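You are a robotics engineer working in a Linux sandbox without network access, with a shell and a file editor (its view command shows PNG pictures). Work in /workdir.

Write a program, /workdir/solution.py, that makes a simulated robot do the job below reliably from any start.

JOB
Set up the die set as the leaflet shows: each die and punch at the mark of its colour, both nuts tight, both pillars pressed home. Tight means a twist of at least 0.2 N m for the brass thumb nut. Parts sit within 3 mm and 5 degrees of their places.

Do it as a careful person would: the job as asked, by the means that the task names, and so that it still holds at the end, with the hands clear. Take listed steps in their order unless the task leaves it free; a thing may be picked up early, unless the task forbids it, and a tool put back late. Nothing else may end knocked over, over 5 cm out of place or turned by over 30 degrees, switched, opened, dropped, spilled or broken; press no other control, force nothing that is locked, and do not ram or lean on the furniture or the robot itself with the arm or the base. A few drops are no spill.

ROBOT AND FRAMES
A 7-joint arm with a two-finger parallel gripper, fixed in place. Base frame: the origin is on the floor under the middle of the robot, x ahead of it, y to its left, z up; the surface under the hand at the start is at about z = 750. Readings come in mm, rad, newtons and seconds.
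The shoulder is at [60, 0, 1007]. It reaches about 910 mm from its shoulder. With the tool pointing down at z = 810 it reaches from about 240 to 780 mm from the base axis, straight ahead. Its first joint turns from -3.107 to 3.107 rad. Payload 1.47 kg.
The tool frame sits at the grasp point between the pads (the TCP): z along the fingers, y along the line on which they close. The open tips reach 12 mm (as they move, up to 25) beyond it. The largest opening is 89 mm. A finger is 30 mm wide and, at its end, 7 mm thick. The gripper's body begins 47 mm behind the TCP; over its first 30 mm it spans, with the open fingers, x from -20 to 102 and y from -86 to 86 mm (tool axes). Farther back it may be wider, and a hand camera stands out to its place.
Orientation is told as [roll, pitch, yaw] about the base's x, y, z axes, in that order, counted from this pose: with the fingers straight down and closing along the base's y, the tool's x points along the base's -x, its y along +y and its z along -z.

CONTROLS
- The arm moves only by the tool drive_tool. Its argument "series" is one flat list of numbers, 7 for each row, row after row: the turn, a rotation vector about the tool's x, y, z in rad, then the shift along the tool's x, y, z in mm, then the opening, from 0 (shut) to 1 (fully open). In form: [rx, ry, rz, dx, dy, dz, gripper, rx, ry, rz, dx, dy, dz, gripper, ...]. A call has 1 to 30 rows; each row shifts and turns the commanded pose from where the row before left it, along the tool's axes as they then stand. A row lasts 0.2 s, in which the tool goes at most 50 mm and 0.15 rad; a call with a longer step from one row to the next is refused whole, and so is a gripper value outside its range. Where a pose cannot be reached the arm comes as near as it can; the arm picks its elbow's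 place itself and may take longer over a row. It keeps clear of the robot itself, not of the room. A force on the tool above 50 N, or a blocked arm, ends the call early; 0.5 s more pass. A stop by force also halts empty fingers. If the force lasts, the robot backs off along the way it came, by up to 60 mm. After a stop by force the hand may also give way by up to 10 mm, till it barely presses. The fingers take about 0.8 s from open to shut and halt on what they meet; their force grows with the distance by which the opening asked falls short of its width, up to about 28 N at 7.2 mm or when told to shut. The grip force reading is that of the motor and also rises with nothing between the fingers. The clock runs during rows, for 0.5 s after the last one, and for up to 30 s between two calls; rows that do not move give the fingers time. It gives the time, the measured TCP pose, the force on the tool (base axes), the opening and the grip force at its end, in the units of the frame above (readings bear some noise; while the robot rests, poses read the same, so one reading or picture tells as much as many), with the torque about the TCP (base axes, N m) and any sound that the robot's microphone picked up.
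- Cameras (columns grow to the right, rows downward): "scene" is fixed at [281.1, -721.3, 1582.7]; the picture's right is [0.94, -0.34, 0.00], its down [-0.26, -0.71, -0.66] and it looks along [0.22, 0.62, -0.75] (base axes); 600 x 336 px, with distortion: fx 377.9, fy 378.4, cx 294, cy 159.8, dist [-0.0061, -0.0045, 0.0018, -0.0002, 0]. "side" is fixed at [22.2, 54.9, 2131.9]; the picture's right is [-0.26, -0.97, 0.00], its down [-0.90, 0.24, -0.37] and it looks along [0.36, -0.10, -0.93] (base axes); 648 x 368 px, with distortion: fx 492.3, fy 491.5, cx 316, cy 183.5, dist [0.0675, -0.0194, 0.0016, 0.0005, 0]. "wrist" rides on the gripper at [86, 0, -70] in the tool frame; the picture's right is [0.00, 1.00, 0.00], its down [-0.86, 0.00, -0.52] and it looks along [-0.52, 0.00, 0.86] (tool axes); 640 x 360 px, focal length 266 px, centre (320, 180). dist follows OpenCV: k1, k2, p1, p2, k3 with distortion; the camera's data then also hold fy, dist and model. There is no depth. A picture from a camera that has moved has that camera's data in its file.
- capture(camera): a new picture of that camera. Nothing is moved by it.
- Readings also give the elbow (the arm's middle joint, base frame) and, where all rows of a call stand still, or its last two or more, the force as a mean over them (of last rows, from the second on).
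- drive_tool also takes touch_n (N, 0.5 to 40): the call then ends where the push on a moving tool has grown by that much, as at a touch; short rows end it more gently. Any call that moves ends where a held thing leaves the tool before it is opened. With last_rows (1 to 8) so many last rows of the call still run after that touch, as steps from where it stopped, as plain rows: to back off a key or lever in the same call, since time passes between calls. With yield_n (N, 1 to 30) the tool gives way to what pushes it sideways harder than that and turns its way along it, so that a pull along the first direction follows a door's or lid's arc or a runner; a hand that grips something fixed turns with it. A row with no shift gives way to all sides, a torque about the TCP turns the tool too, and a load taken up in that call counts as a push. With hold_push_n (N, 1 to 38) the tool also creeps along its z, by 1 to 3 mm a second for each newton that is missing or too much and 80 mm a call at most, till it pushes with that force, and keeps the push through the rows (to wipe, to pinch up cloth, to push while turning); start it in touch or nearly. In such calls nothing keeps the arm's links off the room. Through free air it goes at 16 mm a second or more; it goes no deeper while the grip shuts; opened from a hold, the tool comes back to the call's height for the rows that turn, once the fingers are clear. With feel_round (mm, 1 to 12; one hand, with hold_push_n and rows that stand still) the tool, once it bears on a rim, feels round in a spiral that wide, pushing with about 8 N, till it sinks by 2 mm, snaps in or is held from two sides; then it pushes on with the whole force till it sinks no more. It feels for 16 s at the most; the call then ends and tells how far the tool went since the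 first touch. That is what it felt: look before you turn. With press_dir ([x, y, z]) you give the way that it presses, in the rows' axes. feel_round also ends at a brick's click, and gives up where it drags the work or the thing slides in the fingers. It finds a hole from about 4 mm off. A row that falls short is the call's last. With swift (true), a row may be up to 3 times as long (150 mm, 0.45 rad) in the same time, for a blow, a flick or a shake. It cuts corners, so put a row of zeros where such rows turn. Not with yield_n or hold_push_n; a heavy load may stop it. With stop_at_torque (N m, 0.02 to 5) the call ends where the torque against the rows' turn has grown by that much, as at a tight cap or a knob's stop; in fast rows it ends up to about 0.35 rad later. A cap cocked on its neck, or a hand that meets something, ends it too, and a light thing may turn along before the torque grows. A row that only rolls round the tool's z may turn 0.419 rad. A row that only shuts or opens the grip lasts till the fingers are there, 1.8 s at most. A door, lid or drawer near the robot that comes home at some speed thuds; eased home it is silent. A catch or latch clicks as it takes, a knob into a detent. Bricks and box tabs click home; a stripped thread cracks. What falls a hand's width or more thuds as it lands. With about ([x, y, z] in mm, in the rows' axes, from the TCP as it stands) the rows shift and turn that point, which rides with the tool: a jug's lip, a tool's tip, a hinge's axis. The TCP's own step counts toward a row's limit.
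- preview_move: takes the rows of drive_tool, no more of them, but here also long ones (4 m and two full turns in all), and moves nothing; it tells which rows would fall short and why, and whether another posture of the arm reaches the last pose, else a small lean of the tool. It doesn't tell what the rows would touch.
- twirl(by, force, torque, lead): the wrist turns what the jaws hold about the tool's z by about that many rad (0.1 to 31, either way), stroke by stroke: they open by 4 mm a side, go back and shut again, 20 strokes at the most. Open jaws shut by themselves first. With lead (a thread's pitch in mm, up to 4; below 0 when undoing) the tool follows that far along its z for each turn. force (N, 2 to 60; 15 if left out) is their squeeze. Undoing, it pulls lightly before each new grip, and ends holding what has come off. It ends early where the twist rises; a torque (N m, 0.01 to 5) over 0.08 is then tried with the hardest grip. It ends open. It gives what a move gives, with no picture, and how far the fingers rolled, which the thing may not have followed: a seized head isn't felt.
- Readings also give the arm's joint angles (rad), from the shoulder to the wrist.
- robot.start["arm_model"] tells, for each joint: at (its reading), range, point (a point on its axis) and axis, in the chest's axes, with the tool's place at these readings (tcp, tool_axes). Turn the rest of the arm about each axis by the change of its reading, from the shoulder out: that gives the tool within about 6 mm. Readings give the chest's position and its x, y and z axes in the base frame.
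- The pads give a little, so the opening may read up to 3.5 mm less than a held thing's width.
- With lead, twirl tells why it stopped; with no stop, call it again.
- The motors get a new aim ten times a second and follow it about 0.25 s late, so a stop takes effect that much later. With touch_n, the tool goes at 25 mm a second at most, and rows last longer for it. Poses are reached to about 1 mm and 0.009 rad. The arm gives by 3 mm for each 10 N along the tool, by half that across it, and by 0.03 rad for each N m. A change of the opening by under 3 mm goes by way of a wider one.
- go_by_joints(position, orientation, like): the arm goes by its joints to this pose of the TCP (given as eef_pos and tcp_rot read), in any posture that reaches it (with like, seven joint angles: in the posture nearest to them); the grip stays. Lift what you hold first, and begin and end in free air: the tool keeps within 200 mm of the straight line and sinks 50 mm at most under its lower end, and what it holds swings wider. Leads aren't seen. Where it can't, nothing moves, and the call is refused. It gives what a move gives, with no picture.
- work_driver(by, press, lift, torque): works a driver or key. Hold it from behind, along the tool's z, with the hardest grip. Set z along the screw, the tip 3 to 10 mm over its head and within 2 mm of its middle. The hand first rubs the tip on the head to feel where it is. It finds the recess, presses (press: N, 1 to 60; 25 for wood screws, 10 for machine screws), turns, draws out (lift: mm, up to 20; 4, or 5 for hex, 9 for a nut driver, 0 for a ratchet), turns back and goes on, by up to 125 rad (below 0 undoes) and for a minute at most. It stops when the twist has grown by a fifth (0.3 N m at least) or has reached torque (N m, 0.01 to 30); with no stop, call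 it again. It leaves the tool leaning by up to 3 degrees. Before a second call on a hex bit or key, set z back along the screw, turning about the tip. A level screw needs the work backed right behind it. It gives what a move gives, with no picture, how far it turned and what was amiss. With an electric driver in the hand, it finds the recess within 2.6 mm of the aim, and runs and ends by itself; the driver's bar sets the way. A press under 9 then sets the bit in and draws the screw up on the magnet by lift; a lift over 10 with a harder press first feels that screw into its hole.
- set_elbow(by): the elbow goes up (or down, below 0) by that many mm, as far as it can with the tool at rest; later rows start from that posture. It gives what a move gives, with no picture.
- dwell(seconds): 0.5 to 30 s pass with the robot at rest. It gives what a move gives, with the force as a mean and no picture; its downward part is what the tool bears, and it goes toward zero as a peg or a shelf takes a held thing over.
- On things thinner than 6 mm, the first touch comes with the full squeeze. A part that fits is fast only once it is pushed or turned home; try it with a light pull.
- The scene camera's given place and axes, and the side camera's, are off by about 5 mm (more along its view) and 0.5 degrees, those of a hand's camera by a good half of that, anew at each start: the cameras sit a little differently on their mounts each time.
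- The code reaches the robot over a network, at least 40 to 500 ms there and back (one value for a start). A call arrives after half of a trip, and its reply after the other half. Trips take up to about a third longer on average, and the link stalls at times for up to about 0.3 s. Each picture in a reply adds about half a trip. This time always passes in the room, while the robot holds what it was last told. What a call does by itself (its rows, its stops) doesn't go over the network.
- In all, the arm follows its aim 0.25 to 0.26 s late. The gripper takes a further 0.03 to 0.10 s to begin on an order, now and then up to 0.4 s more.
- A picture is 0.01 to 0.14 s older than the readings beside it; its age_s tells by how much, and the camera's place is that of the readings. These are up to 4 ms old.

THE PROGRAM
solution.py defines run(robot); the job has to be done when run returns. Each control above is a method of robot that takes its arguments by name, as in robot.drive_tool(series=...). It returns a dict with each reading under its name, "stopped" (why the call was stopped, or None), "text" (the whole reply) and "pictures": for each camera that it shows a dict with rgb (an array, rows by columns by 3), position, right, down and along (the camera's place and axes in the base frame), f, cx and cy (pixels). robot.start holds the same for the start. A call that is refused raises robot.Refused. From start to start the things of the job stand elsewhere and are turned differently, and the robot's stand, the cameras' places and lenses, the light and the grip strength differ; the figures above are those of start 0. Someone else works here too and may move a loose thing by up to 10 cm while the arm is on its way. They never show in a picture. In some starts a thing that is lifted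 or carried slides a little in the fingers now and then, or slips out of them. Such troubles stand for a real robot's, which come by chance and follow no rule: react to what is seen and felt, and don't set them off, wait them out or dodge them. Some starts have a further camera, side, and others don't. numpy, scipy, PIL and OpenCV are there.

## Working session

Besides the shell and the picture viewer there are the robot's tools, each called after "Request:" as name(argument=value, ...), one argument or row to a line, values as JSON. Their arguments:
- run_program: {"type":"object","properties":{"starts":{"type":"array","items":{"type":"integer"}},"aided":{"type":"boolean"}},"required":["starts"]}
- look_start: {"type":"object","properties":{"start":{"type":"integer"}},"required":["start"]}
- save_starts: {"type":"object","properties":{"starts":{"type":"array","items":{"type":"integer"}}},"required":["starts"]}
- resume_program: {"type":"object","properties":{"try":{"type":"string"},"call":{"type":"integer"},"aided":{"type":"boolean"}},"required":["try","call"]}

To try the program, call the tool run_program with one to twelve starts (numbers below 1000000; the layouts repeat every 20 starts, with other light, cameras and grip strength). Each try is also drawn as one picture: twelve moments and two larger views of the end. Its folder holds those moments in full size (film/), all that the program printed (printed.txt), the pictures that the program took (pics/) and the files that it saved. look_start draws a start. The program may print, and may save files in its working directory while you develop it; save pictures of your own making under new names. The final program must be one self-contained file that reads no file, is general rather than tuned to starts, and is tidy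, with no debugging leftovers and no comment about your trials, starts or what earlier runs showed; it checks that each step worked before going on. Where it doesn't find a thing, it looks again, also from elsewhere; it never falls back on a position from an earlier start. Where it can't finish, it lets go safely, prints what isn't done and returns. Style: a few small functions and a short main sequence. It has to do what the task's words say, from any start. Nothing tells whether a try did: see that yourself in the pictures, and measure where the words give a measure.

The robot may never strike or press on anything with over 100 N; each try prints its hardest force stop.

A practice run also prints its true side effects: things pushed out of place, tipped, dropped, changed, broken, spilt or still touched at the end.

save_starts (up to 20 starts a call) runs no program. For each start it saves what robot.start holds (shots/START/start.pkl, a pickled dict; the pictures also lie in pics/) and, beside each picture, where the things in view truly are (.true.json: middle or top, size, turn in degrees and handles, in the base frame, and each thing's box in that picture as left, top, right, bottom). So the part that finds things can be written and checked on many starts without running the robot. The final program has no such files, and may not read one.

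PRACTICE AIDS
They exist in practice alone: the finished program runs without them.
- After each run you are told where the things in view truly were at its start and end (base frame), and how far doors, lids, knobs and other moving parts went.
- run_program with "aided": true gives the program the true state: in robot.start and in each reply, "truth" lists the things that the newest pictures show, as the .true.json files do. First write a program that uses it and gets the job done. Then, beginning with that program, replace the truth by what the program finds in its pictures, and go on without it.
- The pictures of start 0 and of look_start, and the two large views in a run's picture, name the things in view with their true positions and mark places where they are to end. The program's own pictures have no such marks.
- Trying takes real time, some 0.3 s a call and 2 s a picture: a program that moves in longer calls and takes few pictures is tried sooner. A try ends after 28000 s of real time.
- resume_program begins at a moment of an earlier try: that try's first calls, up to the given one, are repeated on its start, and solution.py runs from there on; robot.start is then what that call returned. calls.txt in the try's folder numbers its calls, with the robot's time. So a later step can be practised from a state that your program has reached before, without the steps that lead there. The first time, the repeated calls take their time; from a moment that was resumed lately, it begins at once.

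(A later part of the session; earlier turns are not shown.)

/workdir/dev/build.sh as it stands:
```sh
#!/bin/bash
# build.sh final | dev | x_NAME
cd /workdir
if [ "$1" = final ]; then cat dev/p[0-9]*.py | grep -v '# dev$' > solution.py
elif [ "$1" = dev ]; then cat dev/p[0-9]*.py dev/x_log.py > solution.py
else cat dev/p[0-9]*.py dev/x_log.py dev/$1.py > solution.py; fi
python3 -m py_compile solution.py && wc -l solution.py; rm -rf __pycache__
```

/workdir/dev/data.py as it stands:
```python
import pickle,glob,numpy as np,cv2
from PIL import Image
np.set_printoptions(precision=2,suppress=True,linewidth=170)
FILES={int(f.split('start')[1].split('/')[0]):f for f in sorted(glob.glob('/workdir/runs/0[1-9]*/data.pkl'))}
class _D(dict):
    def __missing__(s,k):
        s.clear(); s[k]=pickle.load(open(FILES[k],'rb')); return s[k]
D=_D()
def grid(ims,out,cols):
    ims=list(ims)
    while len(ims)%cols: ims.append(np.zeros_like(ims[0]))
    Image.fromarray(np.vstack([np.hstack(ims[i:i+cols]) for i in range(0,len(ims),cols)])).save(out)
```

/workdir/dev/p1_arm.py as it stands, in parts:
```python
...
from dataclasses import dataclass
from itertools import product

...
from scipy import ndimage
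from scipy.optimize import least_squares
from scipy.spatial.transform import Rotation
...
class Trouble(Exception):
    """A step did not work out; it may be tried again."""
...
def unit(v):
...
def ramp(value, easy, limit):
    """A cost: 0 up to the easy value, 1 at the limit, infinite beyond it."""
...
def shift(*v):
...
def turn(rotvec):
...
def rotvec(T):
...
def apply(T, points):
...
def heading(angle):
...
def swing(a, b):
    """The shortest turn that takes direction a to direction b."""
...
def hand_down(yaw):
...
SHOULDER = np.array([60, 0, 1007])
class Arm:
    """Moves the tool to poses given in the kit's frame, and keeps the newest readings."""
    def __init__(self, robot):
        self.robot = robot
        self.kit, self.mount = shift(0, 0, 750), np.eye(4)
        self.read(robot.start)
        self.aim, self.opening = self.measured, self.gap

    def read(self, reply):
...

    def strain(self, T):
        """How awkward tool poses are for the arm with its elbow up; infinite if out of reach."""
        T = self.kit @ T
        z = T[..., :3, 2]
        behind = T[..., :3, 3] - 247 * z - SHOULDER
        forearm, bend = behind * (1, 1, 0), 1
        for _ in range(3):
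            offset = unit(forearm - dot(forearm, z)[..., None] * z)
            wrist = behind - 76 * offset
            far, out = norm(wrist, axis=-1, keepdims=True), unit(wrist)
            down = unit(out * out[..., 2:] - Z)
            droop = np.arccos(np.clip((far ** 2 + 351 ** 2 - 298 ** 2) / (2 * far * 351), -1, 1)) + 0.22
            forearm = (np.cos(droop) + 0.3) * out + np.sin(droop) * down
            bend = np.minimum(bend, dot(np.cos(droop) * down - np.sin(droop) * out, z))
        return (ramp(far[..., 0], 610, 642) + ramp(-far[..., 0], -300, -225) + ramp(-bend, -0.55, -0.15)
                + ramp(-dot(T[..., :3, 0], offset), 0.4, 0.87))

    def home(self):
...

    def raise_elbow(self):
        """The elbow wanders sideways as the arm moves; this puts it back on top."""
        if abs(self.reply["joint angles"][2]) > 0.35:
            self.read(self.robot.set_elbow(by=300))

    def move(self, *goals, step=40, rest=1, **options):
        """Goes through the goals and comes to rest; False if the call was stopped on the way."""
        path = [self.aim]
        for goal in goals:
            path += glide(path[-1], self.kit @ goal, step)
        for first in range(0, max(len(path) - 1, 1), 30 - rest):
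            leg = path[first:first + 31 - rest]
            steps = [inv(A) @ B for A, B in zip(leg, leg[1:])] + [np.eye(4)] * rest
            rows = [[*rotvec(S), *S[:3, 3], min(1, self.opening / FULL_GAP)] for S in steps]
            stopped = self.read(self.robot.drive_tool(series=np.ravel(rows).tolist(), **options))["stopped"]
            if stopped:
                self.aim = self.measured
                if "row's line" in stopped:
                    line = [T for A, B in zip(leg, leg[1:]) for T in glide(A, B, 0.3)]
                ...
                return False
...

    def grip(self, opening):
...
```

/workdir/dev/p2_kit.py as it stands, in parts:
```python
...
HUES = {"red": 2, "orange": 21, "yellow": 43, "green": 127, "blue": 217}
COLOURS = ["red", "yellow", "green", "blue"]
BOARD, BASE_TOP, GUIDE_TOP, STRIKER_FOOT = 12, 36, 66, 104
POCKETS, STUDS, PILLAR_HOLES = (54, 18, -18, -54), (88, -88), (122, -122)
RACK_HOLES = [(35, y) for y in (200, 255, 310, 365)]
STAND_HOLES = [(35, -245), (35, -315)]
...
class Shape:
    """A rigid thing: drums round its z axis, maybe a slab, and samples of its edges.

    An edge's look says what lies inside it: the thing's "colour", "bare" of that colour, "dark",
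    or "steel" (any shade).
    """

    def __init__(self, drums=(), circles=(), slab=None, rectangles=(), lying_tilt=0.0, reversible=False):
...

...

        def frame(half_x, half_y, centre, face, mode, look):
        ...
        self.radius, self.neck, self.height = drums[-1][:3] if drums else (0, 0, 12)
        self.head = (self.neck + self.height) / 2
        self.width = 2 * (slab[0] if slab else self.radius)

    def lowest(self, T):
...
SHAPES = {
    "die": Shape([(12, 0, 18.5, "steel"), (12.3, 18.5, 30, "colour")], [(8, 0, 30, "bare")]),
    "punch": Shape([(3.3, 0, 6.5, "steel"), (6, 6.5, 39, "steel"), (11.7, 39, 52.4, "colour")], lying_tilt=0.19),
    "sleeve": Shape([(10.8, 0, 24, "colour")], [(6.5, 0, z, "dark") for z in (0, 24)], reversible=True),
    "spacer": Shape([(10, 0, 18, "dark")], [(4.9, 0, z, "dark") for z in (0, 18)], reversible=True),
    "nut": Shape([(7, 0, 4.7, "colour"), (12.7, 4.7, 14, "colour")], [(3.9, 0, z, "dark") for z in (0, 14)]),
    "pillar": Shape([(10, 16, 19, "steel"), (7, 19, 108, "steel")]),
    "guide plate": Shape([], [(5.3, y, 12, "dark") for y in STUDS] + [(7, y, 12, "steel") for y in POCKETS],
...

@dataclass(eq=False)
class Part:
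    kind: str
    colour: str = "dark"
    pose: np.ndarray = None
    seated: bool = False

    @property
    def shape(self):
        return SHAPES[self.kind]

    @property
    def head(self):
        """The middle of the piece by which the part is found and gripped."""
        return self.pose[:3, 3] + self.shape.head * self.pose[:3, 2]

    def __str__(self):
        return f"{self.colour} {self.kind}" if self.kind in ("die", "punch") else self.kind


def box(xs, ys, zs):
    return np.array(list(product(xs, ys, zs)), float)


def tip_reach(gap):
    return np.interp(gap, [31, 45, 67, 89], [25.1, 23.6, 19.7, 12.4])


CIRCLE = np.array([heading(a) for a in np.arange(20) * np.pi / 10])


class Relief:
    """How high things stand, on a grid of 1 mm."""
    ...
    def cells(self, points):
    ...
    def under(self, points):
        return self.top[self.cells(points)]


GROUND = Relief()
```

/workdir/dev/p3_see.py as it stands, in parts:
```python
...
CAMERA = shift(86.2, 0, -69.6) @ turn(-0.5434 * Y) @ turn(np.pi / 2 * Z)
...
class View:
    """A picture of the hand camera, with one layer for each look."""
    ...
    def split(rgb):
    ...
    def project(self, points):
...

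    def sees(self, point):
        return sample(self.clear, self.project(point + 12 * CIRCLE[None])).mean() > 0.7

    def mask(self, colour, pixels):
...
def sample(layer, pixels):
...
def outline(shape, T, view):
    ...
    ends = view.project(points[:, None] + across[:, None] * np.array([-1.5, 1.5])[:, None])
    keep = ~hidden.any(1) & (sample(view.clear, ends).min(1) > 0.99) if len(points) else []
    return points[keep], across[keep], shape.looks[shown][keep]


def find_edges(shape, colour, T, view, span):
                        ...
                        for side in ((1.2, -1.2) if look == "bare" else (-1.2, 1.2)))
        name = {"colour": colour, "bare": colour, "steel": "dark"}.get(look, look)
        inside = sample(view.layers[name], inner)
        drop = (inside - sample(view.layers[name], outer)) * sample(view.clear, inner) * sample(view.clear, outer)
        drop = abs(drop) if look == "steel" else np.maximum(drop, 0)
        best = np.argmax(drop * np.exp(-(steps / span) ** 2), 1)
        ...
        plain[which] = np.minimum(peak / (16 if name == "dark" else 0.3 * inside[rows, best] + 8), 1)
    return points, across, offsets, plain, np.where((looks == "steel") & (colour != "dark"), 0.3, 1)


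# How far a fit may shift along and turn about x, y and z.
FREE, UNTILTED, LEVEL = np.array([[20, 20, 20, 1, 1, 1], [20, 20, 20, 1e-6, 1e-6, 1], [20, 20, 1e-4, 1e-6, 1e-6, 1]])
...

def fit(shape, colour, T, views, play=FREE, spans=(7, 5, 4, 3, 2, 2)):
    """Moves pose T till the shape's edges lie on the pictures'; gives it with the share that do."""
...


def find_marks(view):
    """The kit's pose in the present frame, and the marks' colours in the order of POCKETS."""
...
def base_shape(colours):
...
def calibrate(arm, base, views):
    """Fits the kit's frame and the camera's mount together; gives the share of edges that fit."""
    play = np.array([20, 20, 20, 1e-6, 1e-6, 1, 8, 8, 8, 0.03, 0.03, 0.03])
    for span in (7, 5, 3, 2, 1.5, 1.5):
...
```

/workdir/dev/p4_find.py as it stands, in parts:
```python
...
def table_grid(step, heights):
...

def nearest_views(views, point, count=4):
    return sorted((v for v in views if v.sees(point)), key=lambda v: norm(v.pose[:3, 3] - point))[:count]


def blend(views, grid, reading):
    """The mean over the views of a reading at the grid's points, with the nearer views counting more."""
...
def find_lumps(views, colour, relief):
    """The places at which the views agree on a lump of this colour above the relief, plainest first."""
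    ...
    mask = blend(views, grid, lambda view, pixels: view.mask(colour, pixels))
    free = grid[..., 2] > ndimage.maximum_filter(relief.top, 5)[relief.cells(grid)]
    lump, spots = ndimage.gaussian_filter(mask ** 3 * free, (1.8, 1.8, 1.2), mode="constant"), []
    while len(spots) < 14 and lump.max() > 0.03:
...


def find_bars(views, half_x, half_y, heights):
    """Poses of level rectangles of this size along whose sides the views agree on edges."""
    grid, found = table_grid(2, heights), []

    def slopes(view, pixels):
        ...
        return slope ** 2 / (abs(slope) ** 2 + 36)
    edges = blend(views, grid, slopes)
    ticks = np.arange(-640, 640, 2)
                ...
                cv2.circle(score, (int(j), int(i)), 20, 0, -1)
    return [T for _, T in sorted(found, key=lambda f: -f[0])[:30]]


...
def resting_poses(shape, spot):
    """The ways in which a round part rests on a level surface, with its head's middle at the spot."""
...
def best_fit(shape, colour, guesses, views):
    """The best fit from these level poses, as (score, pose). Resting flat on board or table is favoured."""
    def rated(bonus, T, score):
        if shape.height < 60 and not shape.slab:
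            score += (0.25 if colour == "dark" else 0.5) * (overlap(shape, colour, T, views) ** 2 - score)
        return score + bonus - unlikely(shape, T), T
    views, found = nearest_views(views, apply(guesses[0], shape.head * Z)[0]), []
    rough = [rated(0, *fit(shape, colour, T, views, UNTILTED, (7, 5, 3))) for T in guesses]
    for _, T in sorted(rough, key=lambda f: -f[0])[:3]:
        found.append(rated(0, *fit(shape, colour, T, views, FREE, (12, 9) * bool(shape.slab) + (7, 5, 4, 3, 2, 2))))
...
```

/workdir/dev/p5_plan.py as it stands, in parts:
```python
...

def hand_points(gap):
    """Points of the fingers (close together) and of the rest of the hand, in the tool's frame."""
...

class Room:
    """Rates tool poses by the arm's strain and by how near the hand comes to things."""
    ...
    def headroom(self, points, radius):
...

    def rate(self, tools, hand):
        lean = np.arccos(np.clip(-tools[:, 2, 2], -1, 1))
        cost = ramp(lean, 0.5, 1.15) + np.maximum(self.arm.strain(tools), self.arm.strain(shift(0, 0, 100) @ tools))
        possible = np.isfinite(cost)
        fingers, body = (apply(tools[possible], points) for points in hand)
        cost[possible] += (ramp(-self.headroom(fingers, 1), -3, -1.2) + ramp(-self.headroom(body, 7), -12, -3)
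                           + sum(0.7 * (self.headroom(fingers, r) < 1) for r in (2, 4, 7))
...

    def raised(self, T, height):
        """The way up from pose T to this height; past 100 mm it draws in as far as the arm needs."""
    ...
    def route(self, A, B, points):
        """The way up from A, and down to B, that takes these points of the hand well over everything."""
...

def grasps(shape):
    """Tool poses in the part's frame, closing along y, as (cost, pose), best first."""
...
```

View /workdir/tmp/a.png

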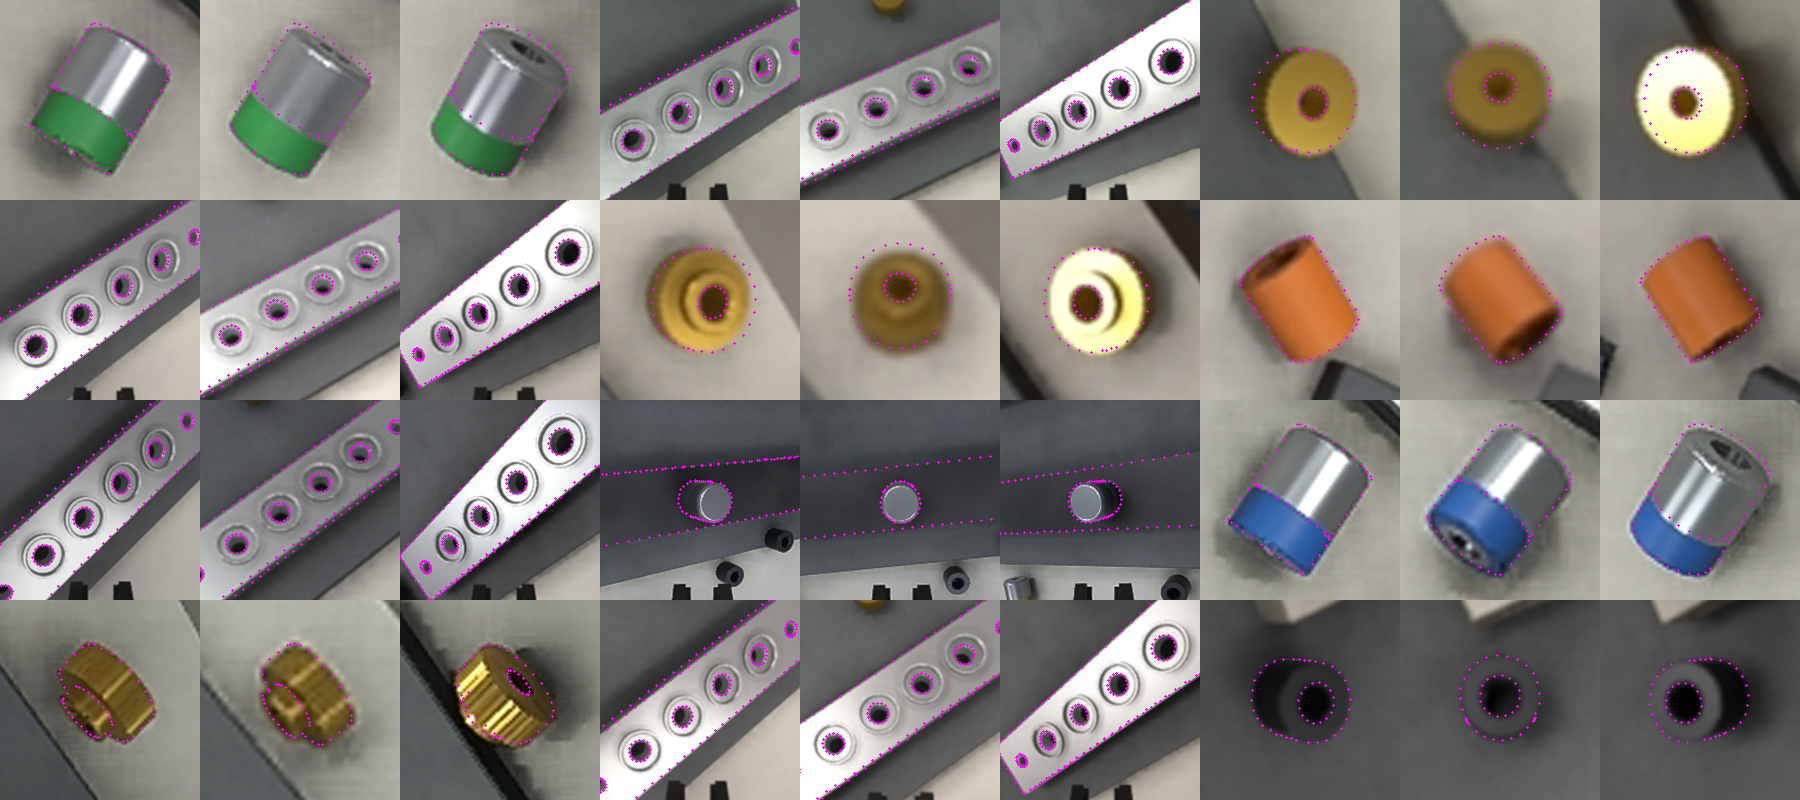

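```bash
cd /workdir && python3 - <<'E'
s=open('dev/p2_kit.py').read()
s=s.replace('(12, 0, 18.5, "steel"), (12.3, 18.5, 30','(12, 0, 19.7, "steel"), (12.4, 19.7, 30')
s=s.replace('(7, 0, 4.7, "colour")','(7, 0, 4.7, "brass")')
s=s.replace('''    or "steel" (any shade).''','''    or metal of any shade ("steel", "brass").''')
s=s.replace("self.head = (self.neck + self.height) / 2","self.head = max((self.neck + self.height) / 2, self.height - 18)")
s=s.replace('Shape([(10, 16, 19, "steel"), (7, 19, 108, "steel")])','Shape([(7, 0, 16, "steel"), (10, 16, 19, "steel"), (7, 19, 108, "steel")])')
old=s[s.index('@dataclass'):s.index('def box')]
new='''@dataclass(eq=False)
class Part:
    kind: str
    colour: str
    goal: np.ndarray
    pose: np.ndarray = None
    done: bool = False

    @property
    def shape(self):
        return SHAPES[self.kind]

    @property
    def head(self):
        """The middle of the piece by which the part is found and gripped."""
        return self.pose[:3, 3] + self.shape.head * self.pose[:3, 2]

    def __str__(self):
        return f"{self.colour} {self.kind}" if self.kind in ("die", "punch") else self.kind


def leaflet(colours):
    """The leaflet's steps, each a list of parts with their places."""
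    steps = [("die", colours, POCKETS, 18), ("spacer", ["dark"] * 2, STUDS, 36), ("guide plate", ["dark"], [0], 54),
             ("nut", ["yellow"] * 2, STUDS, 66), ("pillar", ["dark"] * 2, PILLAR_HOLES, 20),
             ("sleeve", ["orange"] * 4, POCKETS, 66), ("punch", colours, POCKETS, 51), ("striker plate", ["dark"], [0], 104)]
    return [[Part(kind, colour, shift(0, y, z)) for colour, y in zip(tints, ys)] for kind, tints, ys, z in steps]


'''
s=s.replace(old,new)
s=s.replace("BOARD, BASE_TOP, GUIDE_TOP, STRIKER_FOOT = 12, 36, 66, 104","BOARD, BASE_TOP = 12, 36")
open('dev/p2_kit.py','w').write(s)

s=open('dev/p3_see.py').read()
s=s.replace('"steel": "dark"}','"steel": "dark", "brass": "dark"}').replace('if look == "steel" else','if look in ("steel", "brass") else')
s=s.replace('np.where((looks == "steel") & (colour != "dark")','np.where(np.isin(looks, ("steel", "brass")) & (colour != "dark")')
old=s[s.index('# How far a fit may'):s.index('def fit(')]
new='''# The ways in which a fit may move, one to a row: so far along, and about, x, y and z.
FREE = np.diag([20.0, 20, 20, 1, 1, 1])
UNTILTED, LEVEL = FREE[[0, 1, 2, 5]], FREE[[0, 1, 5]]


def solve(rows, offsets, weights, play, span):
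    """The small motion, within the given play, that explains the offsets."""
    rows, amounts = rows @ play.T, np.zeros(len(play))
    for scale in (1, 0.5, 0.25):
        weighted = rows.T * weights / (1 + ((offsets - rows @ amounts) / (scale * span)) ** 2) ** 2
        amounts = np.linalg.solve(weighted @ rows + span ** 2 * np.eye(len(play)), weighted @ offsets)
    return amounts @ play


'''
s=s.replace(old,new)
s=s.replace("play = np.array([20, 20, 20, 1e-6, 1e-6, 1, 8, 8, 8, 0.03, 0.03, 0.03])","play = np.diag([20, 20, 20, 0, 0, 1, 8, 8, 8, 0.03, 0.03, 0.03])")
s=s.replace('''    def sees(self, point):
        return sample(self.clear, self.project(point + 12 * CIRCLE[None])).mean() > 0.7
''','''    def sees(self, point, colour):
        """Whether a thing there is in the picture and, if it may be brass, not white with glare."""
        ring = self.project(point + 10 * CIRCLE)
        glare = colour == "yellow" and np.mean(sample(self.layers["dark"], ring) < 12) > 0.25
        return sample(self.clear, ring).mean() > 0.7 and not glare
''')
s=s.replace('''    keep = ~hidden.any(1) & (sample(view.clear, ends).min(1) > 0.99) if len(points) else []''','''    keep = ~hidden.any(1) & (sample(view.clear, ends).min(1) > 0)''')
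open('dev/p3_see.py','w').write(s)

s=open('dev/p4_find.py').read()
s=s.replace('''def nearest_views(views, point, count=4):
    return sorted((v for v in views if v.sees(point)), key=lambda v: norm(v.pose[:3, 3] - point))[:count]


''','')
s=s.replace('''    views, found = nearest_views(views, apply(guesses[0], shape.head * Z)[0]), []
''','''    head, found = apply(guesses[0], shape.head * Z)[0], [(0, guesses[0])]
    views = sorted((v for v in views if v.sees(head, colour)), key=lambda v: norm(v.pose[:3, 3] - head))[:4]
''')
s=s.replace("for T in guesses]\n    for _, T in sorted(rough","for T in guesses if len(views) > 1]\n    for _, T in sorted(rough")
s=s.replace('''def find_bars(views, half_x, half_y, heights):
    """Poses of level rectangles of this size along whose sides the views agree on edges."""
    grid, found = table_grid(2, heights), []
''','''def find_bars(views, half_x, half_y, relief):
    """Poses of level rectangles of this size, above the relief, along whose sides the views agree on edges."""
    heights, found = (10, 21, 32, 45), []
    grid = table_grid(2, heights)
''')
s=s.replace("edges = blend(views, grid, slopes)","edges = blend(views, grid, slopes) * relief.free(grid)")
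s=s.replace('''    free = grid[..., 2] > ndimage.maximum_filter(relief.top, 5)[relief.cells(grid)]
''','').replace("mask ** 3 * free","mask ** 3 * relief.free(grid)")
s=s.replace('''    return [T for _, T in sorted(found, key=lambda f: -f[0])[:30]]
''','''    bars = []
    for _, T in sorted(found, key=lambda f: -f[0])[:300]:
        if all(norm((T - B)[:3, 3]) > 9 or abs(T[:3, 0] @ B[:3, 1]) > 0.1 for B in bars):
            bars.append(T)
    return bars[:25]
''')
open('dev/p4_find.py','w').write(s)
s=open('dev/p2_kit.py').read()
s=s.replace('''        return self.top[self.cells(points)]
''','''        return self.top[self.cells(points)]

    def free(self, points):
        return points[..., 2] > cv2.dilate(self.top, np.ones((7, 7)))[self.cells(points)]
''')
open('dev/p2_kit.py','w').write(s)

s=open('dev/p5_plan.py').read()
s=s[:s.index('def grasps')]+'''def side_grasps(shape):
    """Grasps across the part's width, as (cost, the tool's pose in the part's frame, width)."""
    low, high = (0, 12) if shape.slab else (shape.neck, shape.height)
    middle, reach = 7 if shape.slab else shape.head, tip_reach(shape.width)
    for pitch, x, depth in product(np.radians(np.arange(-180, 180, 5)), (0, 5, -5, 10, -10), (0, 2, 4, 6, 8, 11)):
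        G = shift(0, 0, middle) @ hand_down(0) @ turn(Y * pitch) @ shift(-x, 0, depth - reach)
        line = apply(inv(G), np.outer(np.arange(low + 0.25, high, 0.5), Z))
        held = 0.5 * np.sum((abs(line[:, 0]) < 14) & (line[:, 2] < reach - 1))
        if held >= 5:
            yield 1.5 * max(0, 1 - held / min(high - low, 15 + high // 100 * 12)) + abs(pitch) + abs(x) / 20 + depth / 200, G, shape.width


def end_grasps(shape):
    """Grasps of a lying part by its two faces."""
    for x, depth in product((0, 5, -5, 10, -10), (0, 3, 6)):
        G = shift(0, 0, shape.height / 2) @ turn(X * np.pi / 2) @ shift(-x, 0, depth - tip_reach(shape.height))
        yield 3 + abs(x) / 20 - depth / 10, G, shape.height


def twirl_grasp(shape):
    yield 0, shift(0, 0, shape.head) @ hand_down(0) @ shift(0, 0, 2 - tip_reach(shape.width)), shape.width


@dataclass
class Plan:
    cost: float
    take: np.ndarray
    leave: np.ndarray
    grasp: np.ndarray
    width: float


def plan(room, part, goals, grasps):
    """The best way to take the part and to leave it at one of the goals, or None."""
    shape, best, limit = part.shape, None, np.inf
    spins = np.array([turn(Z * a) for a in np.radians((90, 270) if shape.slab else np.arange(0, 360, 10))])
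    pose = part.pose if shape.slab else part.pose @ turn(Z * np.arctan2(part.pose[2, 1], part.pose[2, 0]))
    starts = [pose] + [pose @ shift(0, 0, shape.height) @ turn(Y * np.pi)] * shape.reversible
    starts, ends = (np.vstack([T @ spins for T in poses]) for poses in (starts, goals))
    for cost, G, width in sorted(grasps, key=lambda grasp: grasp[0]):
        if cost < limit:
            take = room.rate(starts @ G, width + 7)
            if cost + take.min() < limit:
                leave = room.rate(ends @ G, width + 5)
                if cost + take.min() + leave.min() < limit:
                    limit = cost + take.min() + leave.min()
                    best = Plan(limit, starts[take.argmin()] @ G, ends[leave.argmin()] @ G, G, width)
    return best


def plan_seating(room, part):
    return plan(room, part, [part.goal], (twirl_grasp if part.kind == "nut" else side_grasps)(part.shape))


def plan_stopover(room, part):
    """A way to bring the part to a roomy place: upright if that can be done, else on its side."""
    shape, spot = part.shape, room.roomy_spot(part.head)
    holes = {"punch": RACK_HOLES, "pillar": STAND_HOLES}.get(part.kind)
    standing = [shift(x, y, BOARD) for x, y in holes if room.headroom(np.array([[x, y, 40]]), 14) > 0] if holes else [spot]
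    lying = [turn(X * side * (np.pi / 2 - shape.lying_tilt)) for side in (1, -1)]
    lying = [spot @ shift(0, 0, -shape.lowest(T)) @ T for T in lying]
    found = standing and plan(room, part, standing, side_grasps(shape))
    if not found and not shape.slab:
        found = plan(room, part, lying, [*side_grasps(shape), *(end_grasps(shape) if shape.height < 60 else ())])
    return found
'''
s=s.replace('''def hand_points(gap):''','''@lru_cache(64)
def hand_points(gap):''')
s=s.replace('''    def rate(self, tools, hand):
        lean = np.arccos(np.clip(-tools[:, 2, 2], -1, 1))
        cost = ramp(lean, 0.5, 1.15) + np.maximum(self.arm.strain(tools), self.arm.strain(shift(0, 0, 100) @ tools))
        possible = np.isfinite(cost)
        fingers, body = (apply(tools[possible], points) for points in hand)
''','''    def rate(self, tools, gap, level=True):
        """What each tool pose costs. Level jaws, which can come down round a part, may be asked for."""
        lean, roll = np.arccos(np.clip(-tools[:, 2, 2], -1, 1)), abs(tools[:, 2, 1]) * level
        cost = ramp(lean, 0.5, 1.15) + ramp(roll, 0, 0.33)
        if np.isinf(cost).all():
            return cost
        cost += self.arm.strain(np.array([tools, shift(0, 0, 100) @ tools])).max(0) + 0.03 * (1 - tools[:, 0, 0])
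        possible = np.isfinite(cost)
        fingers, body = (apply(tools[possible], points) for points in hand_points(gap))
''')
s=s.replace('''    def raised(self''','''    def roomy_spot(self, near):
        """A level place on the board or the table, well away from everything, not far from a point."""
        spots = box(range(-290, -90, 10), range(-300, 340, 10), [0])
        spots[:, 2] = self.relief.under(spots)
        bumps = cv2.morphologyEx(self.relief.top, cv2.MORPH_GRADIENT, np.ones((3, 3)))
        space = ndimage.distance_transform_edt((bumps == 0) & (self.relief.top <= BOARD))[self.relief.cells(spots)]
        return shift(*spots[np.argmax(np.minimum(space, 60) - 0.05 * norm(spots - near, axis=1) + 0.03 * spots[:, 0])])

    def raised(self''')
open('dev/p5_plan.py','w').write(s)
s=open('dev/p1_arm.py').read()
s=s.replace('from itertools','from functools import lru_cache\nfrom itertools').replace('from scipy.optimize import least_squares','from scipy.optimize import linear_sum_assignment')
open('dev/p1_arm.py','w').write(s)
E
cat > dev/p6_cell.py <<'E'


# ---------------------------------------------------------------- looking round

PLAIN, DOUBTFUL = 0.7, 0.45


def apart(shape, A, B):
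    """How far two poses of a part differ, at the worse of its two ends."""
    ends = np.outer((1, -1), shape.slab[1] * Y) if shape.slab else np.outer((0, 1), shape.height * Z)
    a, b = apply(A, ends), apply(B, ends)
    return min(norm(a - c, axis=1).max() for c in [b] + [b[::-1]] * bool(shape.slab or shape.reversible))


class Bench:
    """The arm, the parts and what is known of where they are."""

    def __init__(self, robot):
        self.arm, self.parts = Arm(robot), []

    def others(self, *without):
        return [p for p in self.parts if p not in without and p.pose is not None]

    def travel(self, goal, room, load=np.zeros((0, 3))):
        arm = self.arm
        up, down = room.route(arm.wanted, goal, np.vstack([*hand_points(round(max(arm.gap, arm.opening))), load]))
        if not arm.move(*up, down[0], step=25 if len(load) else 40):
            raise Trouble("the arm was stopped on its way")
        arm.mind_posture()
        if not arm.move(*down, goal, step=20, touch_n=12 if len(load) else None):
            raise Trouble("the arm was stopped on its way down")

    def snap(self):
        return View(self.arm, self.arm.robot.capture(camera="wrist")["pictures"]["wrist"])

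    def look(self, point, distance, outward=0.0, leftward=0.0, roll=0.0):
        """A view of the point from above, slanting as asked, or from as near there as the arm can get."""
        room = Room(self.arm, self.others())
        x, y, _ = apply(self.arm.kit, np.array(point))[0] - SHOULDER
        ahead = np.arctan2(y, x)
        upright = hand_down(np.pi + ahead + roll) @ turn(0.36 * Y) @ CAMERA
        upright[:3, 3] = 0
        choices = box(range(0, 200, 20), np.arange(-0.8, 1.3, 0.1), [0])
        slants = unit(Z + np.outer(outward - choices[:, 1], heading(ahead)) + leftward * heading(ahead + np.pi / 2))
        tools = np.array([shift(*point + (distance + back) * slant) @ swing(Z, slant) @ upright @ inv(CAMERA)
                          for back, slant in zip(choices[:, 0], slants)])
        cost = abs(choices) @ (0.02, 5, 0) + room.rate(shift(0, 0, -25) @ tools, 10, level=False)
        if np.isinf(cost.min()):
            raise Trouble("the place is out of sight")
        self.arm.opening = 10
        self.travel(tools[cost.argmin()], room)
        return self.snap()

    def overview(self, offset=0):
        rows = ((70, 0, range(-360, 500, 160)), (-100, 0.1, range(440, -400, -200)), (-250, 0.3, range(-300, 500, 170)))
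        return [self.look(np.array([x - offset / 2, y + offset, 0]), 300, slant) for x, slant, ys in rows for y in ys]

    def close_views(self, point, colour, distance=200):
        views = []
        for slant in ((0.1, 0.5), (-0.5, 0), (0.1, -0.5), (0.5, 0), (-0.4, -0.5), (-0.4, 0.5)):
            if sum(view.sees(point, colour) for view in views) < 3:
                views.append(self.look(point, distance, *slant))
        return views

    def find_kit(self):
        """Finds the base by its marks and measures it; gives the marks' colours and views of the whole table."""
        arm = self.arm
        arm.home()
        for x, y, slant in ((0, 0, 0), (0, 150, 0.2), (0, -150, 0.2), (-120, 0, 0.3), (80, 0, -0.2)):
            view = self.look(np.array([x, y, 0]), 370, slant)
            kit, colours = find_marks(view)
            if colours:
                break
        else:
            raise Trouble("the die base is not to be seen")
        arm.kit = arm.kit @ kit
        self.parts = [Part("pillar", "dark", None, shift(x, y, BOARD)) for x, y in STAND_HOLES]
        ways = ((0.3, 0, 0), (-0.1, -0.3, -1.9), (-0.3, 0, 0), (-0.1, 0.3, 1.9))
        views = [view] + [self.look(np.array([-38, 0, BASE_TOP]), 200, *way) for way in ways] + self.overview()
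        score = calibrate(arm, base_shape(colours), views)
        log("kit", arm.kit[:3, 3], rotvec(arm.kit) * 1000, colours, round(score, 2))  # dev
        if score < DOUBTFUL:
            raise Trouble("the die base could not be measured")
        return colours, views

    def locate_round(self, parts, views):
        """Shares out the lumps of one colour among these parts, after a closer look at those in doubt."""
        def fits(spot, views):
            return {kind: best_fit(SHAPES[kind], colour, resting_poses(SHAPES[kind], spot), views) for kind in {p.kind for p in parts}}

        def ranked(spots):
            """Best first, without the poor ones and those that repeat a better one."""
            kept = []
            for found in sorted(spots, key=lambda found: -max(score for score, _ in found.values())):
                kind = max(found, key=lambda kind: found[kind][0])
                score, head = found[kind][0], apply(found[kind][1], SHAPES[kind].head * Z)[0]
                if score > 0.3 and all(norm(head - other) > 18 for _, other, _ in kept):
                    kept.append((score > PLAIN and sum(s > score - 0.12 for s, _ in found.values()) == 1, head, found))
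            return kept
        colour = parts[0].colour
        lumps = find_lumps(views, colour, Relief(self.others(*parts)))[:len(parts) + (12 if colour == "dark" else 3)]
        spots = ranked([fits(lump, views) for lump in lumps])[:len(parts) + 2]
        log("  lumps", colour, [(h.round().tolist(), {k: round(float(s), 2) for k, (s, _) in f.items()}) for _, h, f in spots])  # dev
        checked = [found for plain, _, found in spots if plain]
        for plain, head, _ in spots:
            if not plain and sum(max(s for s, _ in found.values()) > 0.58 for *_, found in ranked(checked)) < len(parts):
                checked.append(fits(head, self.close_views(head, colour)))
                log("   close", head.round(), {k: round(float(s), 2) for k, (s, _) in checked[-1].items()})  # dev
        spots = [found for *_, found in ranked(checked)]
        scores = np.array([[found[part.kind][0] for found in spots] for part in parts])
        for i, j in zip(*linear_sum_assignment(scores, maximize=True)):
            if scores[i, j] > max(DOUBTFUL, scores[:, j].max() - 0.1):
                parts[i].pose = spots[j][parts[i].kind][1]

    def locate_long(self, part, views):
        """Finds a plate or a pillar by its long sides; a pillar is first sought in its stand."""
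        shape, relief = part.shape, Relief(self.others(part))
        if shape.slab:
            guesses = [T @ shift(0, 0, -12) for T in find_bars(views, *shape.slab[:2], relief)]
        else:
            for x, y in STAND_HOLES:
                score, T = best_fit(shape, "dark", [shift(x, y, BOARD)], views)
                if score > DOUBTFUL and relief.free(np.array([x, y, 100])):
                    part.pose = T
                    return
            guesses = [T @ turn(X * side * np.pi / 2) @ shift(0, 0, -54) for T in find_bars(views, 7, 54, relief) for side in (1, -1)]
        score, T = max((best_fit(shape, "dark", [T], views) for T in guesses), key=lambda f: f[0])
        log("  bar", part, round(score, 2), T[:3, 3])  # dev
        if score > DOUBTFUL:
            part.pose = T

    def locate(self, views):
        """Looks in these views for every part whose place is unknown."""
        lost = [part for part in self.parts if part.pose is None]
        for part in lost:
            if part.shape.long:
                self.locate_long(part, views)
        for colour in (*HUES, "dark"):
            parts = [part for part in lost if part.colour == colour and not part.shape.long]
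            if parts:
                self.locate_round(parts, views)

    def inspect(self, part):
        """Measures the part from close by; if it is not where it was, searches round there, then everywhere."""
        shape, last = part.shape, np.zeros(3)
        for search in (lambda: self.close_views(last * (1, 1, 0), "dark", 300), self.overview, lambda: self.overview(60), None):
            if part.pose is not None:
                last, views = part.head, self.close_views(part.head, part.colour)
                guesses = [part.pose @ swing(Z, part.pose[2, :3]), part.pose] if shape.long else resting_poses(shape, last)
                score, part.pose = best_fit(shape, part.colour, guesses, views)
                log_pose(self, part, f"inspect {score:.2f}")  # dev
                if score > DOUBTFUL:
                    return
            part.pose = None
            if search:
                self.locate(search())
        raise Trouble("it is not to be found")
E
python3 - <<'E'
s=open('/workdir/dev/p2_kit.py').read()
s=s.replace('''        self.width = 2''','''        self.long = bool(slab) or self.height > 60
        self.width = 2''')
open('/workdir/dev/p2_kit.py','w').write(s)
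s=open('/workdir/dev/p4_find.py').read()
s=s.replace("if shape.height < 60 and not shape.slab:","if not shape.long:")
open('/workdir/dev/p4_find.py','w').write(s)
s=open('/workdir/dev/p5_plan.py').read()
s=s.replace("(end_grasps(shape) if shape.height < 60 else ())","(() if shape.long else end_grasps(shape))").replace("min(high - low, 15 + high // 100 * 12)","min(high - low, 27 if shape.long else 15)")
open('/workdir/dev/p5_plan.py','w').write(s)
s=open('/workdir/dev/p1_arm.py').read()
old=s[s.index('    def raise_elbow'):s.index('    def move')]
new='''    def mind_posture(self):
        """The elbow wanders sideways as the arm moves, and the wrist may flip; this puts them right."""
        joints = self.reply["joint angles"]
        if joints[5] < 0 and abs(joints[4]) > 1.2:
            log("FLIPPED", joints)  # dev
            self.move(shift(0, 0, 300 - self.wanted[2, 3]) @ self.wanted)
            self.home()
        elif abs(joints[2]) > 0.35:
            self.read(self.robot.set_elbow(by=300))

'''
s=s.replace(old,new)
s=s.replace('''    def strain''','''    @property
    def wanted(self):
        return inv(self.kit) @ self.aim

    def strain''')
s=s.replace("shift(0, 0, 750), np.eye(4)","shift(620, 0, 750), np.eye(4)")
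s=s.replace("def move(self, *goals, step=40, rest=1, **options):","def move(self, *goals, step=40, rest=1, **options):").replace("        path = [self.aim]\n","        path, options = [self.aim], {name: value for name, value in options.items() if value}\n")
s+='''
    def press(self, force, feel=None):
        """Pushes straight down with this force, feeling round for a hole if asked."""
        self.move(rest=10, hold_push_n=force, feel_round=feel, press_dir=(-self.measured[2, :3]).tolist())
        self.aim = self.measured
'''
open('/workdir/dev/p1_arm.py','w').write(s)
E
cat > dev/p7_job.py <<'E'


# ---------------------------------------------------------------- handling

TIGHT = 0.3


def drawn_back(tool, distance):
    """The tool's pose moved up, in the plane of its pads."""
    return shift(*distance * unit(Z - tool[2, 1] * tool[:3, 1])) @ tool


def holding(arm, width):
    return arm.opening == 0 and -4 < arm.gap - width < 2.5


def seen_in_hand(bench, part, held):
    """The part's pose in the tool's frame as one picture shows it, and how well that fits."""
    tool = bench.arm.pose
    play = np.array([[*8 * tool[:3, 0], 0, 0, 0], [*8 * tool[:3, 2], 0, 0, 0], [0, 0, 0, *0.5 * tool[:3, 1]]])
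    T, score = fit(part.shape, part.colour, tool @ held, [bench.snap()], play, (6, 4, 3, 2, 1.5, 1.5))
    return inv(tool) @ T, score


def pick(bench, room, part, plan):
    """Grips the part; gives its pose in the tool's frame."""
    arm = bench.arm
    arm.opening = plan.width + 7
    bench.travel(drawn_back(plan.take, 45), Room(arm, bench.others()))
    T, score = fit(part.shape, part.colour, part.pose, [bench.snap()], LEVEL)
    log("  before grip", round(score, 2), (T - part.pose)[:3, 3])  # dev
    if score < 0.25 or apart(part.shape, T, part.pose) > 3.5:
        raise Trouble("it has moved")
    arm.move(drawn_back(plan.take, 30), step=8, rest=0)
    arm.move(plan.take, step=4, touch_n=5)
    log_arm(arm, "at take", plan.take)  # dev
    if norm((arm.pose - plan.take)[:3, 3]) > 3:
        raise Trouble("the fingers met something")
    arm.grip(0)
    log_arm(arm, "gripped", plan.take)  # dev
    if not holding(arm, plan.width):
        arm.grip(plan.width + 7)
        raise Trouble("the grip missed")
    return inv(plan.grasp @ shift(*(inv(plan.take) @ arm.pose)[:3, 3] * (1, 0, 1)))


def carry(bench, room, part, plan, held):
    """Takes the gripped part to just above its place; gives the tool's pose for leaving it there."""
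    arm, shape, end = bench.arm, part.shape, plan.leave @ inv(plan.grasp)
    before, _ = seen_in_hand(bench, part, held)
    log_held(bench, part, held, before, _)  # dev
    depth = room.grown[2][room.relief.cells(apply(end, shape.points))].max() - shape.lowest(end)
    try:
        if not arm.move(shift(0, 0, 30) @ arm.wanted, step=8):
            raise Trouble("it did not come up")
        bench.travel(shift(0, 0, depth + 25) @ plan.leave, room, apply(held, shape.points[::3]))
    finally:
        part.pose = arm.pose @ held
    after, score = seen_in_hand(bench, part, before)
    log_held(bench, part, held, after, score)  # dev
    leave = end @ inv(held)
    arm.move(shift(0, 0, depth + 3) @ leave, step=4, rest=0, touch_n=5)
    return leave


def seat(arm, part, leave):
    """Lowers the held part till it bears, feeling for the way in if it stands on a rim."""
    proud = 10 if part.kind == "nut" else 2.5
    arm.move(shift(0, 0, -6) @ leave, step=2.5, touch_n=5)
    log_arm(arm, "down", leave)  # dev
    if arm.pose[2, 3] - leave[2, 3] > proud:
        arm.press(10, feel=4)
        log_arm(arm, "felt", leave)  # dev
    if part.kind == "pillar":
        arm.press(18)
        log_arm(arm, "pressed", leave)  # dev
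        arm.move(shift(0, 0, 2) @ arm.wanted, rest=3)
        log_arm(arm, "pulled", leave)  # dev
        arm.press(18)
        log_arm(arm, "pressed", leave)  # dev
    return arm.pose[2, 3] - leave[2, 3] < proud


def tighten(arm):
    for _ in range(6):
        stopped = arm.read(arm.robot.twirl(by=25, lead=1.25, torque=TIGHT))["stopped"]
        arm.aim, arm.opening = arm.measured, arm.gap
        log_arm(arm, "twirl", np.eye(4))  # dev
        if stopped:
            return "torque asked for" in stopped
    return False


def transfer(bench, part, plan):
    """Carries out a plan. A part that won't go in is put back where it was."""
    arm, room = bench.arm, Room(bench.arm, bench.others(part))
    log_plan(part, plan)  # dev
    held = pick(bench, room, part, plan)
    went_in = seat(arm, part, carry(bench, room, part, plan, held))
    part.pose = arm.pose @ held
    if not went_in and holding(arm, plan.width):
        arm.move(shift(0, 0, 30) @ arm.wanted, step=8)
        bench.travel(shift(0, 0, 40) @ plan.take, room, apply(held, part.shape.points[::3]))
        arm.move(plan.take, step=3, touch_n=5)
        part.pose = arm.pose @ held
    final = went_in and apart(part.shape, plan.leave @ inv(plan.grasp), part.goal) < 1
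    if final and part.kind == "nut":
        went_in = tighten(arm)
    else:
        arm.grip(plan.width + 5)
    arm.move(drawn_back(arm.wanted, 20), step=5, rest=0)
    arm.move(drawn_back(arm.wanted, 35), step=12)
    if not went_in:
        raise Trouble("it would not go in")
    if final:
        T, score = fit(part.shape, part.colour, part.goal, [bench.snap()], LEVEL)
        part.pose = T  # dev
        log_pose(bench, part, f"after {score:.2f}")  # dev
        part.pose, part.done = part.goal, True


def advance(bench, part):
    """Brings the part to its place, or else to where it can be gripped better."""
    bench.inspect(part)
    room = Room(bench.arm, bench.others(part))
    plan = plan_seating(room, part) or plan_stopover(room, part)
    if not plan:
        raise Trouble("there is no room to grip it")
    transfer(bench, part, plan)


def do_step(bench, parts):
    """Works at the parts of one step, the awkward ones first, till all are in place or the tries run out."""
    troubles, parts = dict.fromkeys(parts, 0), sorted(parts, key=lambda p: p.pose is None or p.pose[2, 2] > 0.9)
    for _ in range(6 + 3 * len(parts)):
        if all(part.done for part in parts):
            return
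        part = min((p for p in parts if not p.done), key=lambda p: troubles[p] // 2)
        try:
            advance(bench, part)
        except (Trouble, bench.arm.robot.Refused) as trouble:
            print(f"{part}: {trouble}")
            log("TROUBLE", part, trouble)  # dev
            log_arm(bench.arm, "trouble", np.eye(4))  # dev
            troubles[part] += 1
            bench.arm.move(drawn_back(bench.arm.wanted, 40), step=10)
    if not all(part.done for part in parts):
        raise Trouble("too many tries")


def run(robot):
    bench = Bench(robot)
    try:
        colours, views = bench.find_kit()
        steps = leaflet(colours)
        bench.parts = [part for step in steps for part in step]
        bench.locate(views)
        views.clear()
        for step in steps:
            do_step(bench, step)
        print("The die set is put together.")
    except Trouble as trouble:
        print(f"Stopped: {trouble}. Not done:", ", ".join(str(part) for part in bench.parts if not part.done))
    bench.look(np.array([-100, 0, 0]), 380)
E
cat > dev/x_log.py <<'E'

import pickle,time
LOG=open('log.txt','a')
np.set_printoptions(precision=1,suppress=True,linewidth=200)
T0=time.time()
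def log(*a): print(*a,file=LOG,flush=True)
TRUTH=[]
def _snap(self):
    r=self.arm.robot.capture(camera="wrist"); TRUTH[:]=r.get('truth',[]); _snap.n+=1
    return View(self.arm,r["pictures"]["wrist"])
_snap.n=0
Bench.snap=_snap
def _true(b,part,T):
    c=apply(T,Z*{'guide plate':8}.get(part.kind,part.shape.height/2))[0]
    L=[(apply(inv(b.arm.kit),np.array(t['centre']))[0]-c,t) for t in TRUTH if part.kind in t['name']]
    tilt=round(np.degrees(np.arccos(T[2,2].clip(-1,1))))
    if not L: return f'tilt {tilt}'
    e,t=min(L,key=lambda l:norm(l[0])); return f'tilt {tilt} true{e} {t["tilt"]}'
def log_pose(b,part,tag): log(f'[{b.arm.reply["t"]:.0f}s p{_snap.n} cpu{time.process_time():.0f} wall{time.time()-T0:.0f}]',part,tag,part.pose[:3,3],_true(b,part,part.pose))
def log_held(b,part,held,seen,score):
    h=Z*part.shape.head
    log(f'  in hand p{_snap.n} {score:.2f}',(apply(seen,h)-apply(held,h))[0],'rot',np.degrees(rotvec(seen@inv(held))[1]).round(1),'gap',b.arm.gap,'|',_true(b,part,b.arm.pose@held))
def log_arm(a,tag,ref):
    r=a.reply; log('  ',tag,r['t'],(a.pose-ref)[:3,3],'F',np.array(r.get('mean force',a.force)),'gap',a.gap,(r['stopped'] or '')[:70],[l for l in r['text'].split('\n') if l.startswith(('heard','fingers rolled','the tool'))] or '')
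def log_plan(part,p): log('  plan %.1f'%p.cost,'w',p.width,'pitch',np.degrees(np.arccos(-p.grasp[2,2])).round(),'lean',*[np.degrees(np.arccos(-T[2,2].clip(-1,1))).round() for T in (p.take,p.leave)],'to',(p.leave@inv(p.grasp))[:3,3],(p.leave@inv(p.grasp))[2,2].round(1))
E
cat > dev/off.py <<'E'
import glob,time
exec(compile(''.join(open(f).read() for f in sorted(glob.glob('/workdir/dev/p[0-9]*.py'))),'/workdir/solution.py','exec'))
from data import *
log=print
class Fake(Arm):
    def __init__(s): s.kit=shift(620,0,750); s.mount=np.eye(4)
def setup(s):
    d=D[s]; a=Fake(); V=[]
    for tag,p,rd in d['V']:
        a.read(rd); v=View(a,p); v.tag=tag; V.append(v)
    kit,cols=find_marks(V[0]); a.kit=a.kit@kit; k0=a.kit[:3,3]-d['kit'][:3,3]
    sc=calibrate(a,base_shape(cols),[v for v in V if v.tag in('first','cal','survey')])
    return a,V,(k0,cols,sc)
E
cat > tmp/t11.py <<'E'
import sys; sys.path.insert(0,'dev')
import off
from off import *
off.log=lambda *a:None
for s in map(int,sys.argv[1:]):
    a,V,(_,cols,sc)=setup(s); t0=time.time()
    b=Bench.__new__(Bench); b.arm=a; steps=leaflet(cols); b.parts=[p for st in steps for p in st]; n=[]
    b.close_views=lambda p,c:(n.append(c),V)[1]
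    b.locate(V[:21]); print('start',s,round(sc,2),n,round(time.time()-t0))
    for t in D[s]['truth']:
        c=apply(inv(a.kit),np.array(t['centre']))[0]
        L=[(norm(apply(p.pose,Z*{'guide plate':8}.get(p.kind,p.shape.height/2))[0]-c),np.degrees(np.arccos(p.pose[2,2].clip(-1,1)))) for p in b.parts if str(p) in t['name'] and p.pose is not None]
        if not L or min(L)[0]>2 or abs(min(L)[1]-t['tilt'])>4: print('   off',t['name'],c.round(),t['tilt'],np.array(min(L)) if L else None)
    print('   ',[(str(p),p.pose is not None and (p.pose[:3,3].round().tolist(),round(float(p.pose[2,2]),2))) for p in b.parts if p.kind in('nut','pillar')])
    pickle.dump((a.kit,[[(p.kind,p.colour,p.goal,p.pose) for p in st] for st in steps]),open(f'tmp/lay{s%20}.pkl','wb'))
E
dev/build.sh dev
export OMP_NUM_THREADS=1; (python3 tmp/t11.py 20 21 22 23 24 25 26 27 28 > tmp/o1.txt 2>&1 &  python3 tmp/t11.py 29 31 32 34 35 36 37 38 39 >tmp/o2.txt 2>&1; wait); cat tmp/o1.txt tmp/o2.txt
```

```text
1106 solution.py
start 20 0.79 [] 36
    [('nut', ([-18.0, -352.0, 12.0], 1.0)), ('nut', ([-44.0, -294.0, 12.0], 1.0)), ('pillar', ([35.0, -245.0, 12.0], 1.0)), ('pillar', ([35.0, -315.0, 12.0], 1.0))]
start 21 0.71 ['green', 'dark'] 35
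    [('nut', ([-55.0, -312.0, 12.0], 1.0)), ('nut', ([-49.0, -395.0, 12.0], 1.0)), ('pillar', ([36.0, -245.0, 11.0], 1.0)), ('pillar', ([35.0, -315.0, 12.0], 1.0))]
start 22 0.71 ['yellow', 'green'] 40
    [('nut', ([-31.0, -312.0, 12.0], 1.0)), ('nut', ([-43.0, -433.0, 14.0], -1.0)), ('pillar', ([35.0, -245.0, 12.0], 1.0)), ('pillar', ([35.0, -315.0, 12.0], 1.0))]
start 23 0.75 ['yellow', 'dark'] 40
    [('nut', ([-55.0, -369.0, 12.0], 1.0)), ('nut', ([-38.0, -317.0, 12.0], 1.0)), ('pillar', ([35.0, -245.0, 12.0], 1.0)), ('pillar', ([35.0, -315.0, 10.0], 1.0))]
start 24 0.83 ['dark'] 41
    [('nut', ([-8.0, -353.0, 14.0], 1.0)), ('nut', ([-55.0, -313.0, 12.0], 1.0)), ('pillar', ([35.0, -245.0, 12.0], 1.0)), ('pillar', ([35.0, -315.0, 12.0], 1.0))]
start 25 0.81 ['dark'] 40
    [('nut', ([-2.0, -393.0, 12.0], 1.0)), ('nut', ([-55.0, -312.0, 13.0], 1.0)), ('pillar', ([35.0, -245.0, 12.0], 1.0)), ('pillar', ([35.0, -315.0, 12.0], 1.0))]
start 26 0.79 [] 38
    [('nut', ([-76.0, -357.0, 13.0], 1.0)), ('nut', ([-55.0, -312.0, 14.0], 1.0)), ('pillar', ([35.0, -245.0, 12.0], 1.0)), ('pillar', ([35.0, -315.0, 12.0], 1.0))]
start 27 0.8 ['yellow', 'dark'] 40
    [('nut', ([11.0, -356.0, 14.0], 1.0)), ('nut', ([-65.0, -408.0, 13.0], 0.0)), ('pillar', ([35.0, -245.0, 12.0], 1.0)), ('pillar', ([35.0, -315.0, 11.0], 1.0))]
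start 28 0.69 ['yellow', 'green', 'dark'] 40
    [('nut', ([18.0, -396.0, 12.0], 1.0)), ('nut', ([-55.0, -312.0, 12.0], 1.0)), ('pillar', ([35.0, -245.0, 12.0], 1.0)), ('pillar', ([35.0, -315.0, 12.0], 1.0))]
start 29 0.76 ['dark', 'dark'] 36
    [('nut', ([-78.0, -269.0, 13.0], 1.0)), ('nut', ([-79.0, -356.0, 13.0], 1.0)), ('pillar', ([35.0, -245.0, 12.0], 1.0)), ('pillar', ([35.0, -315.0, 12.0], 1.0))]
start 31 0.8 [] 34
    [('nut', ([-76.0, -399.0, 12.0], 1.0)), ('nut', ([-10.0, -288.0, 12.0], 1.0)), ('pillar', ([35.0, -245.0, 12.0], 1.0)), ('pillar', ([35.0, -315.0, 12.0], 1.0))]
start 32 0.69 ['green', 'dark'] 41
   off stripper sleeve [123. 328.  10.] 90 [ 0.91 84.92]
   off red punch [ -1. 265.  21.] 79 [ 2.32 79.11]
   off green die [-222.  330.   12.] 90 [ 0.65 97.38]
    [('nut', ([-15.0, -298.0, 12.0], 1.0)), ('nut', ([-5.0, -350.0, 12.0], 1.0)), ('pillar', ([36.0, -244.0, 12.0], 1.0)), ('pillar', ([36.0, -315.0, 12.0], 1.0))]
start 34 0.73 ['dark'] 40
    [('nut', ([-79.0, -314.0, 13.0], 1.0)), ('nut', ([-38.0, -365.0, 12.0], 1.0)), ('pillar', ([35.0, -245.0, 12.0], 1.0)), ('pillar', ([35.0, -315.0, 12.0], 1.0))]
start 35 0.78 ['green'] 41
    [('nut', ([-44.0, -393.0, 13.0], 1.0)), ('nut', ([-50.0, -291.0, 12.0], 1.0)), ('pillar', ([35.0, -245.0, 12.0], 1.0)), ('pillar', ([35.0, -315.0, 12.0], 1.0))]
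start 36 0.72 ['green', 'dark'] 39
    [('nut', ([-62.0, -346.0, 12.0], 1.0)), ('nut', ([-16.0, -375.0, 14.0], 1.0)), ('pillar', ([36.0, -245.0, 12.0], 1.0)), ('pillar', ([35.0, -315.0, 12.0], 1.0))]
start 37 0.74 ['dark'] 36
    [('nut', ([-55.0, -312.0, 13.0], 1.0)), ('nut', ([6.0, -405.0, 7.0], 0.65)), ('pillar', ([35.0, -245.0, 12.0], 1.0)), ('pillar', ([35.0, -315.0, 12.0], 1.0))]
start 38 0.71 ['green', 'dark'] 40
    [('nut', ([-11.0, -372.0, 12.0], 1.0)), ('nut', ([-19.0, -322.0, 12.0], 1.0)), ('pillar', ([36.0, -245.0, 12.0], 1.0)), ('pillar', ([36.0, -315.0, 12.0], 1.0))]
start 39 0.77 [] 39
    [('nut', ([-41.0, -354.0, 12.0], 1.0)), ('nut', ([-68.0, -265.0, 12.0], 1.0)), ('pillar', ([35.0, -245.0, 12.0], 1.0)), ('pillar', ([35.0, -315.0, 12.0], 1.0))]
```

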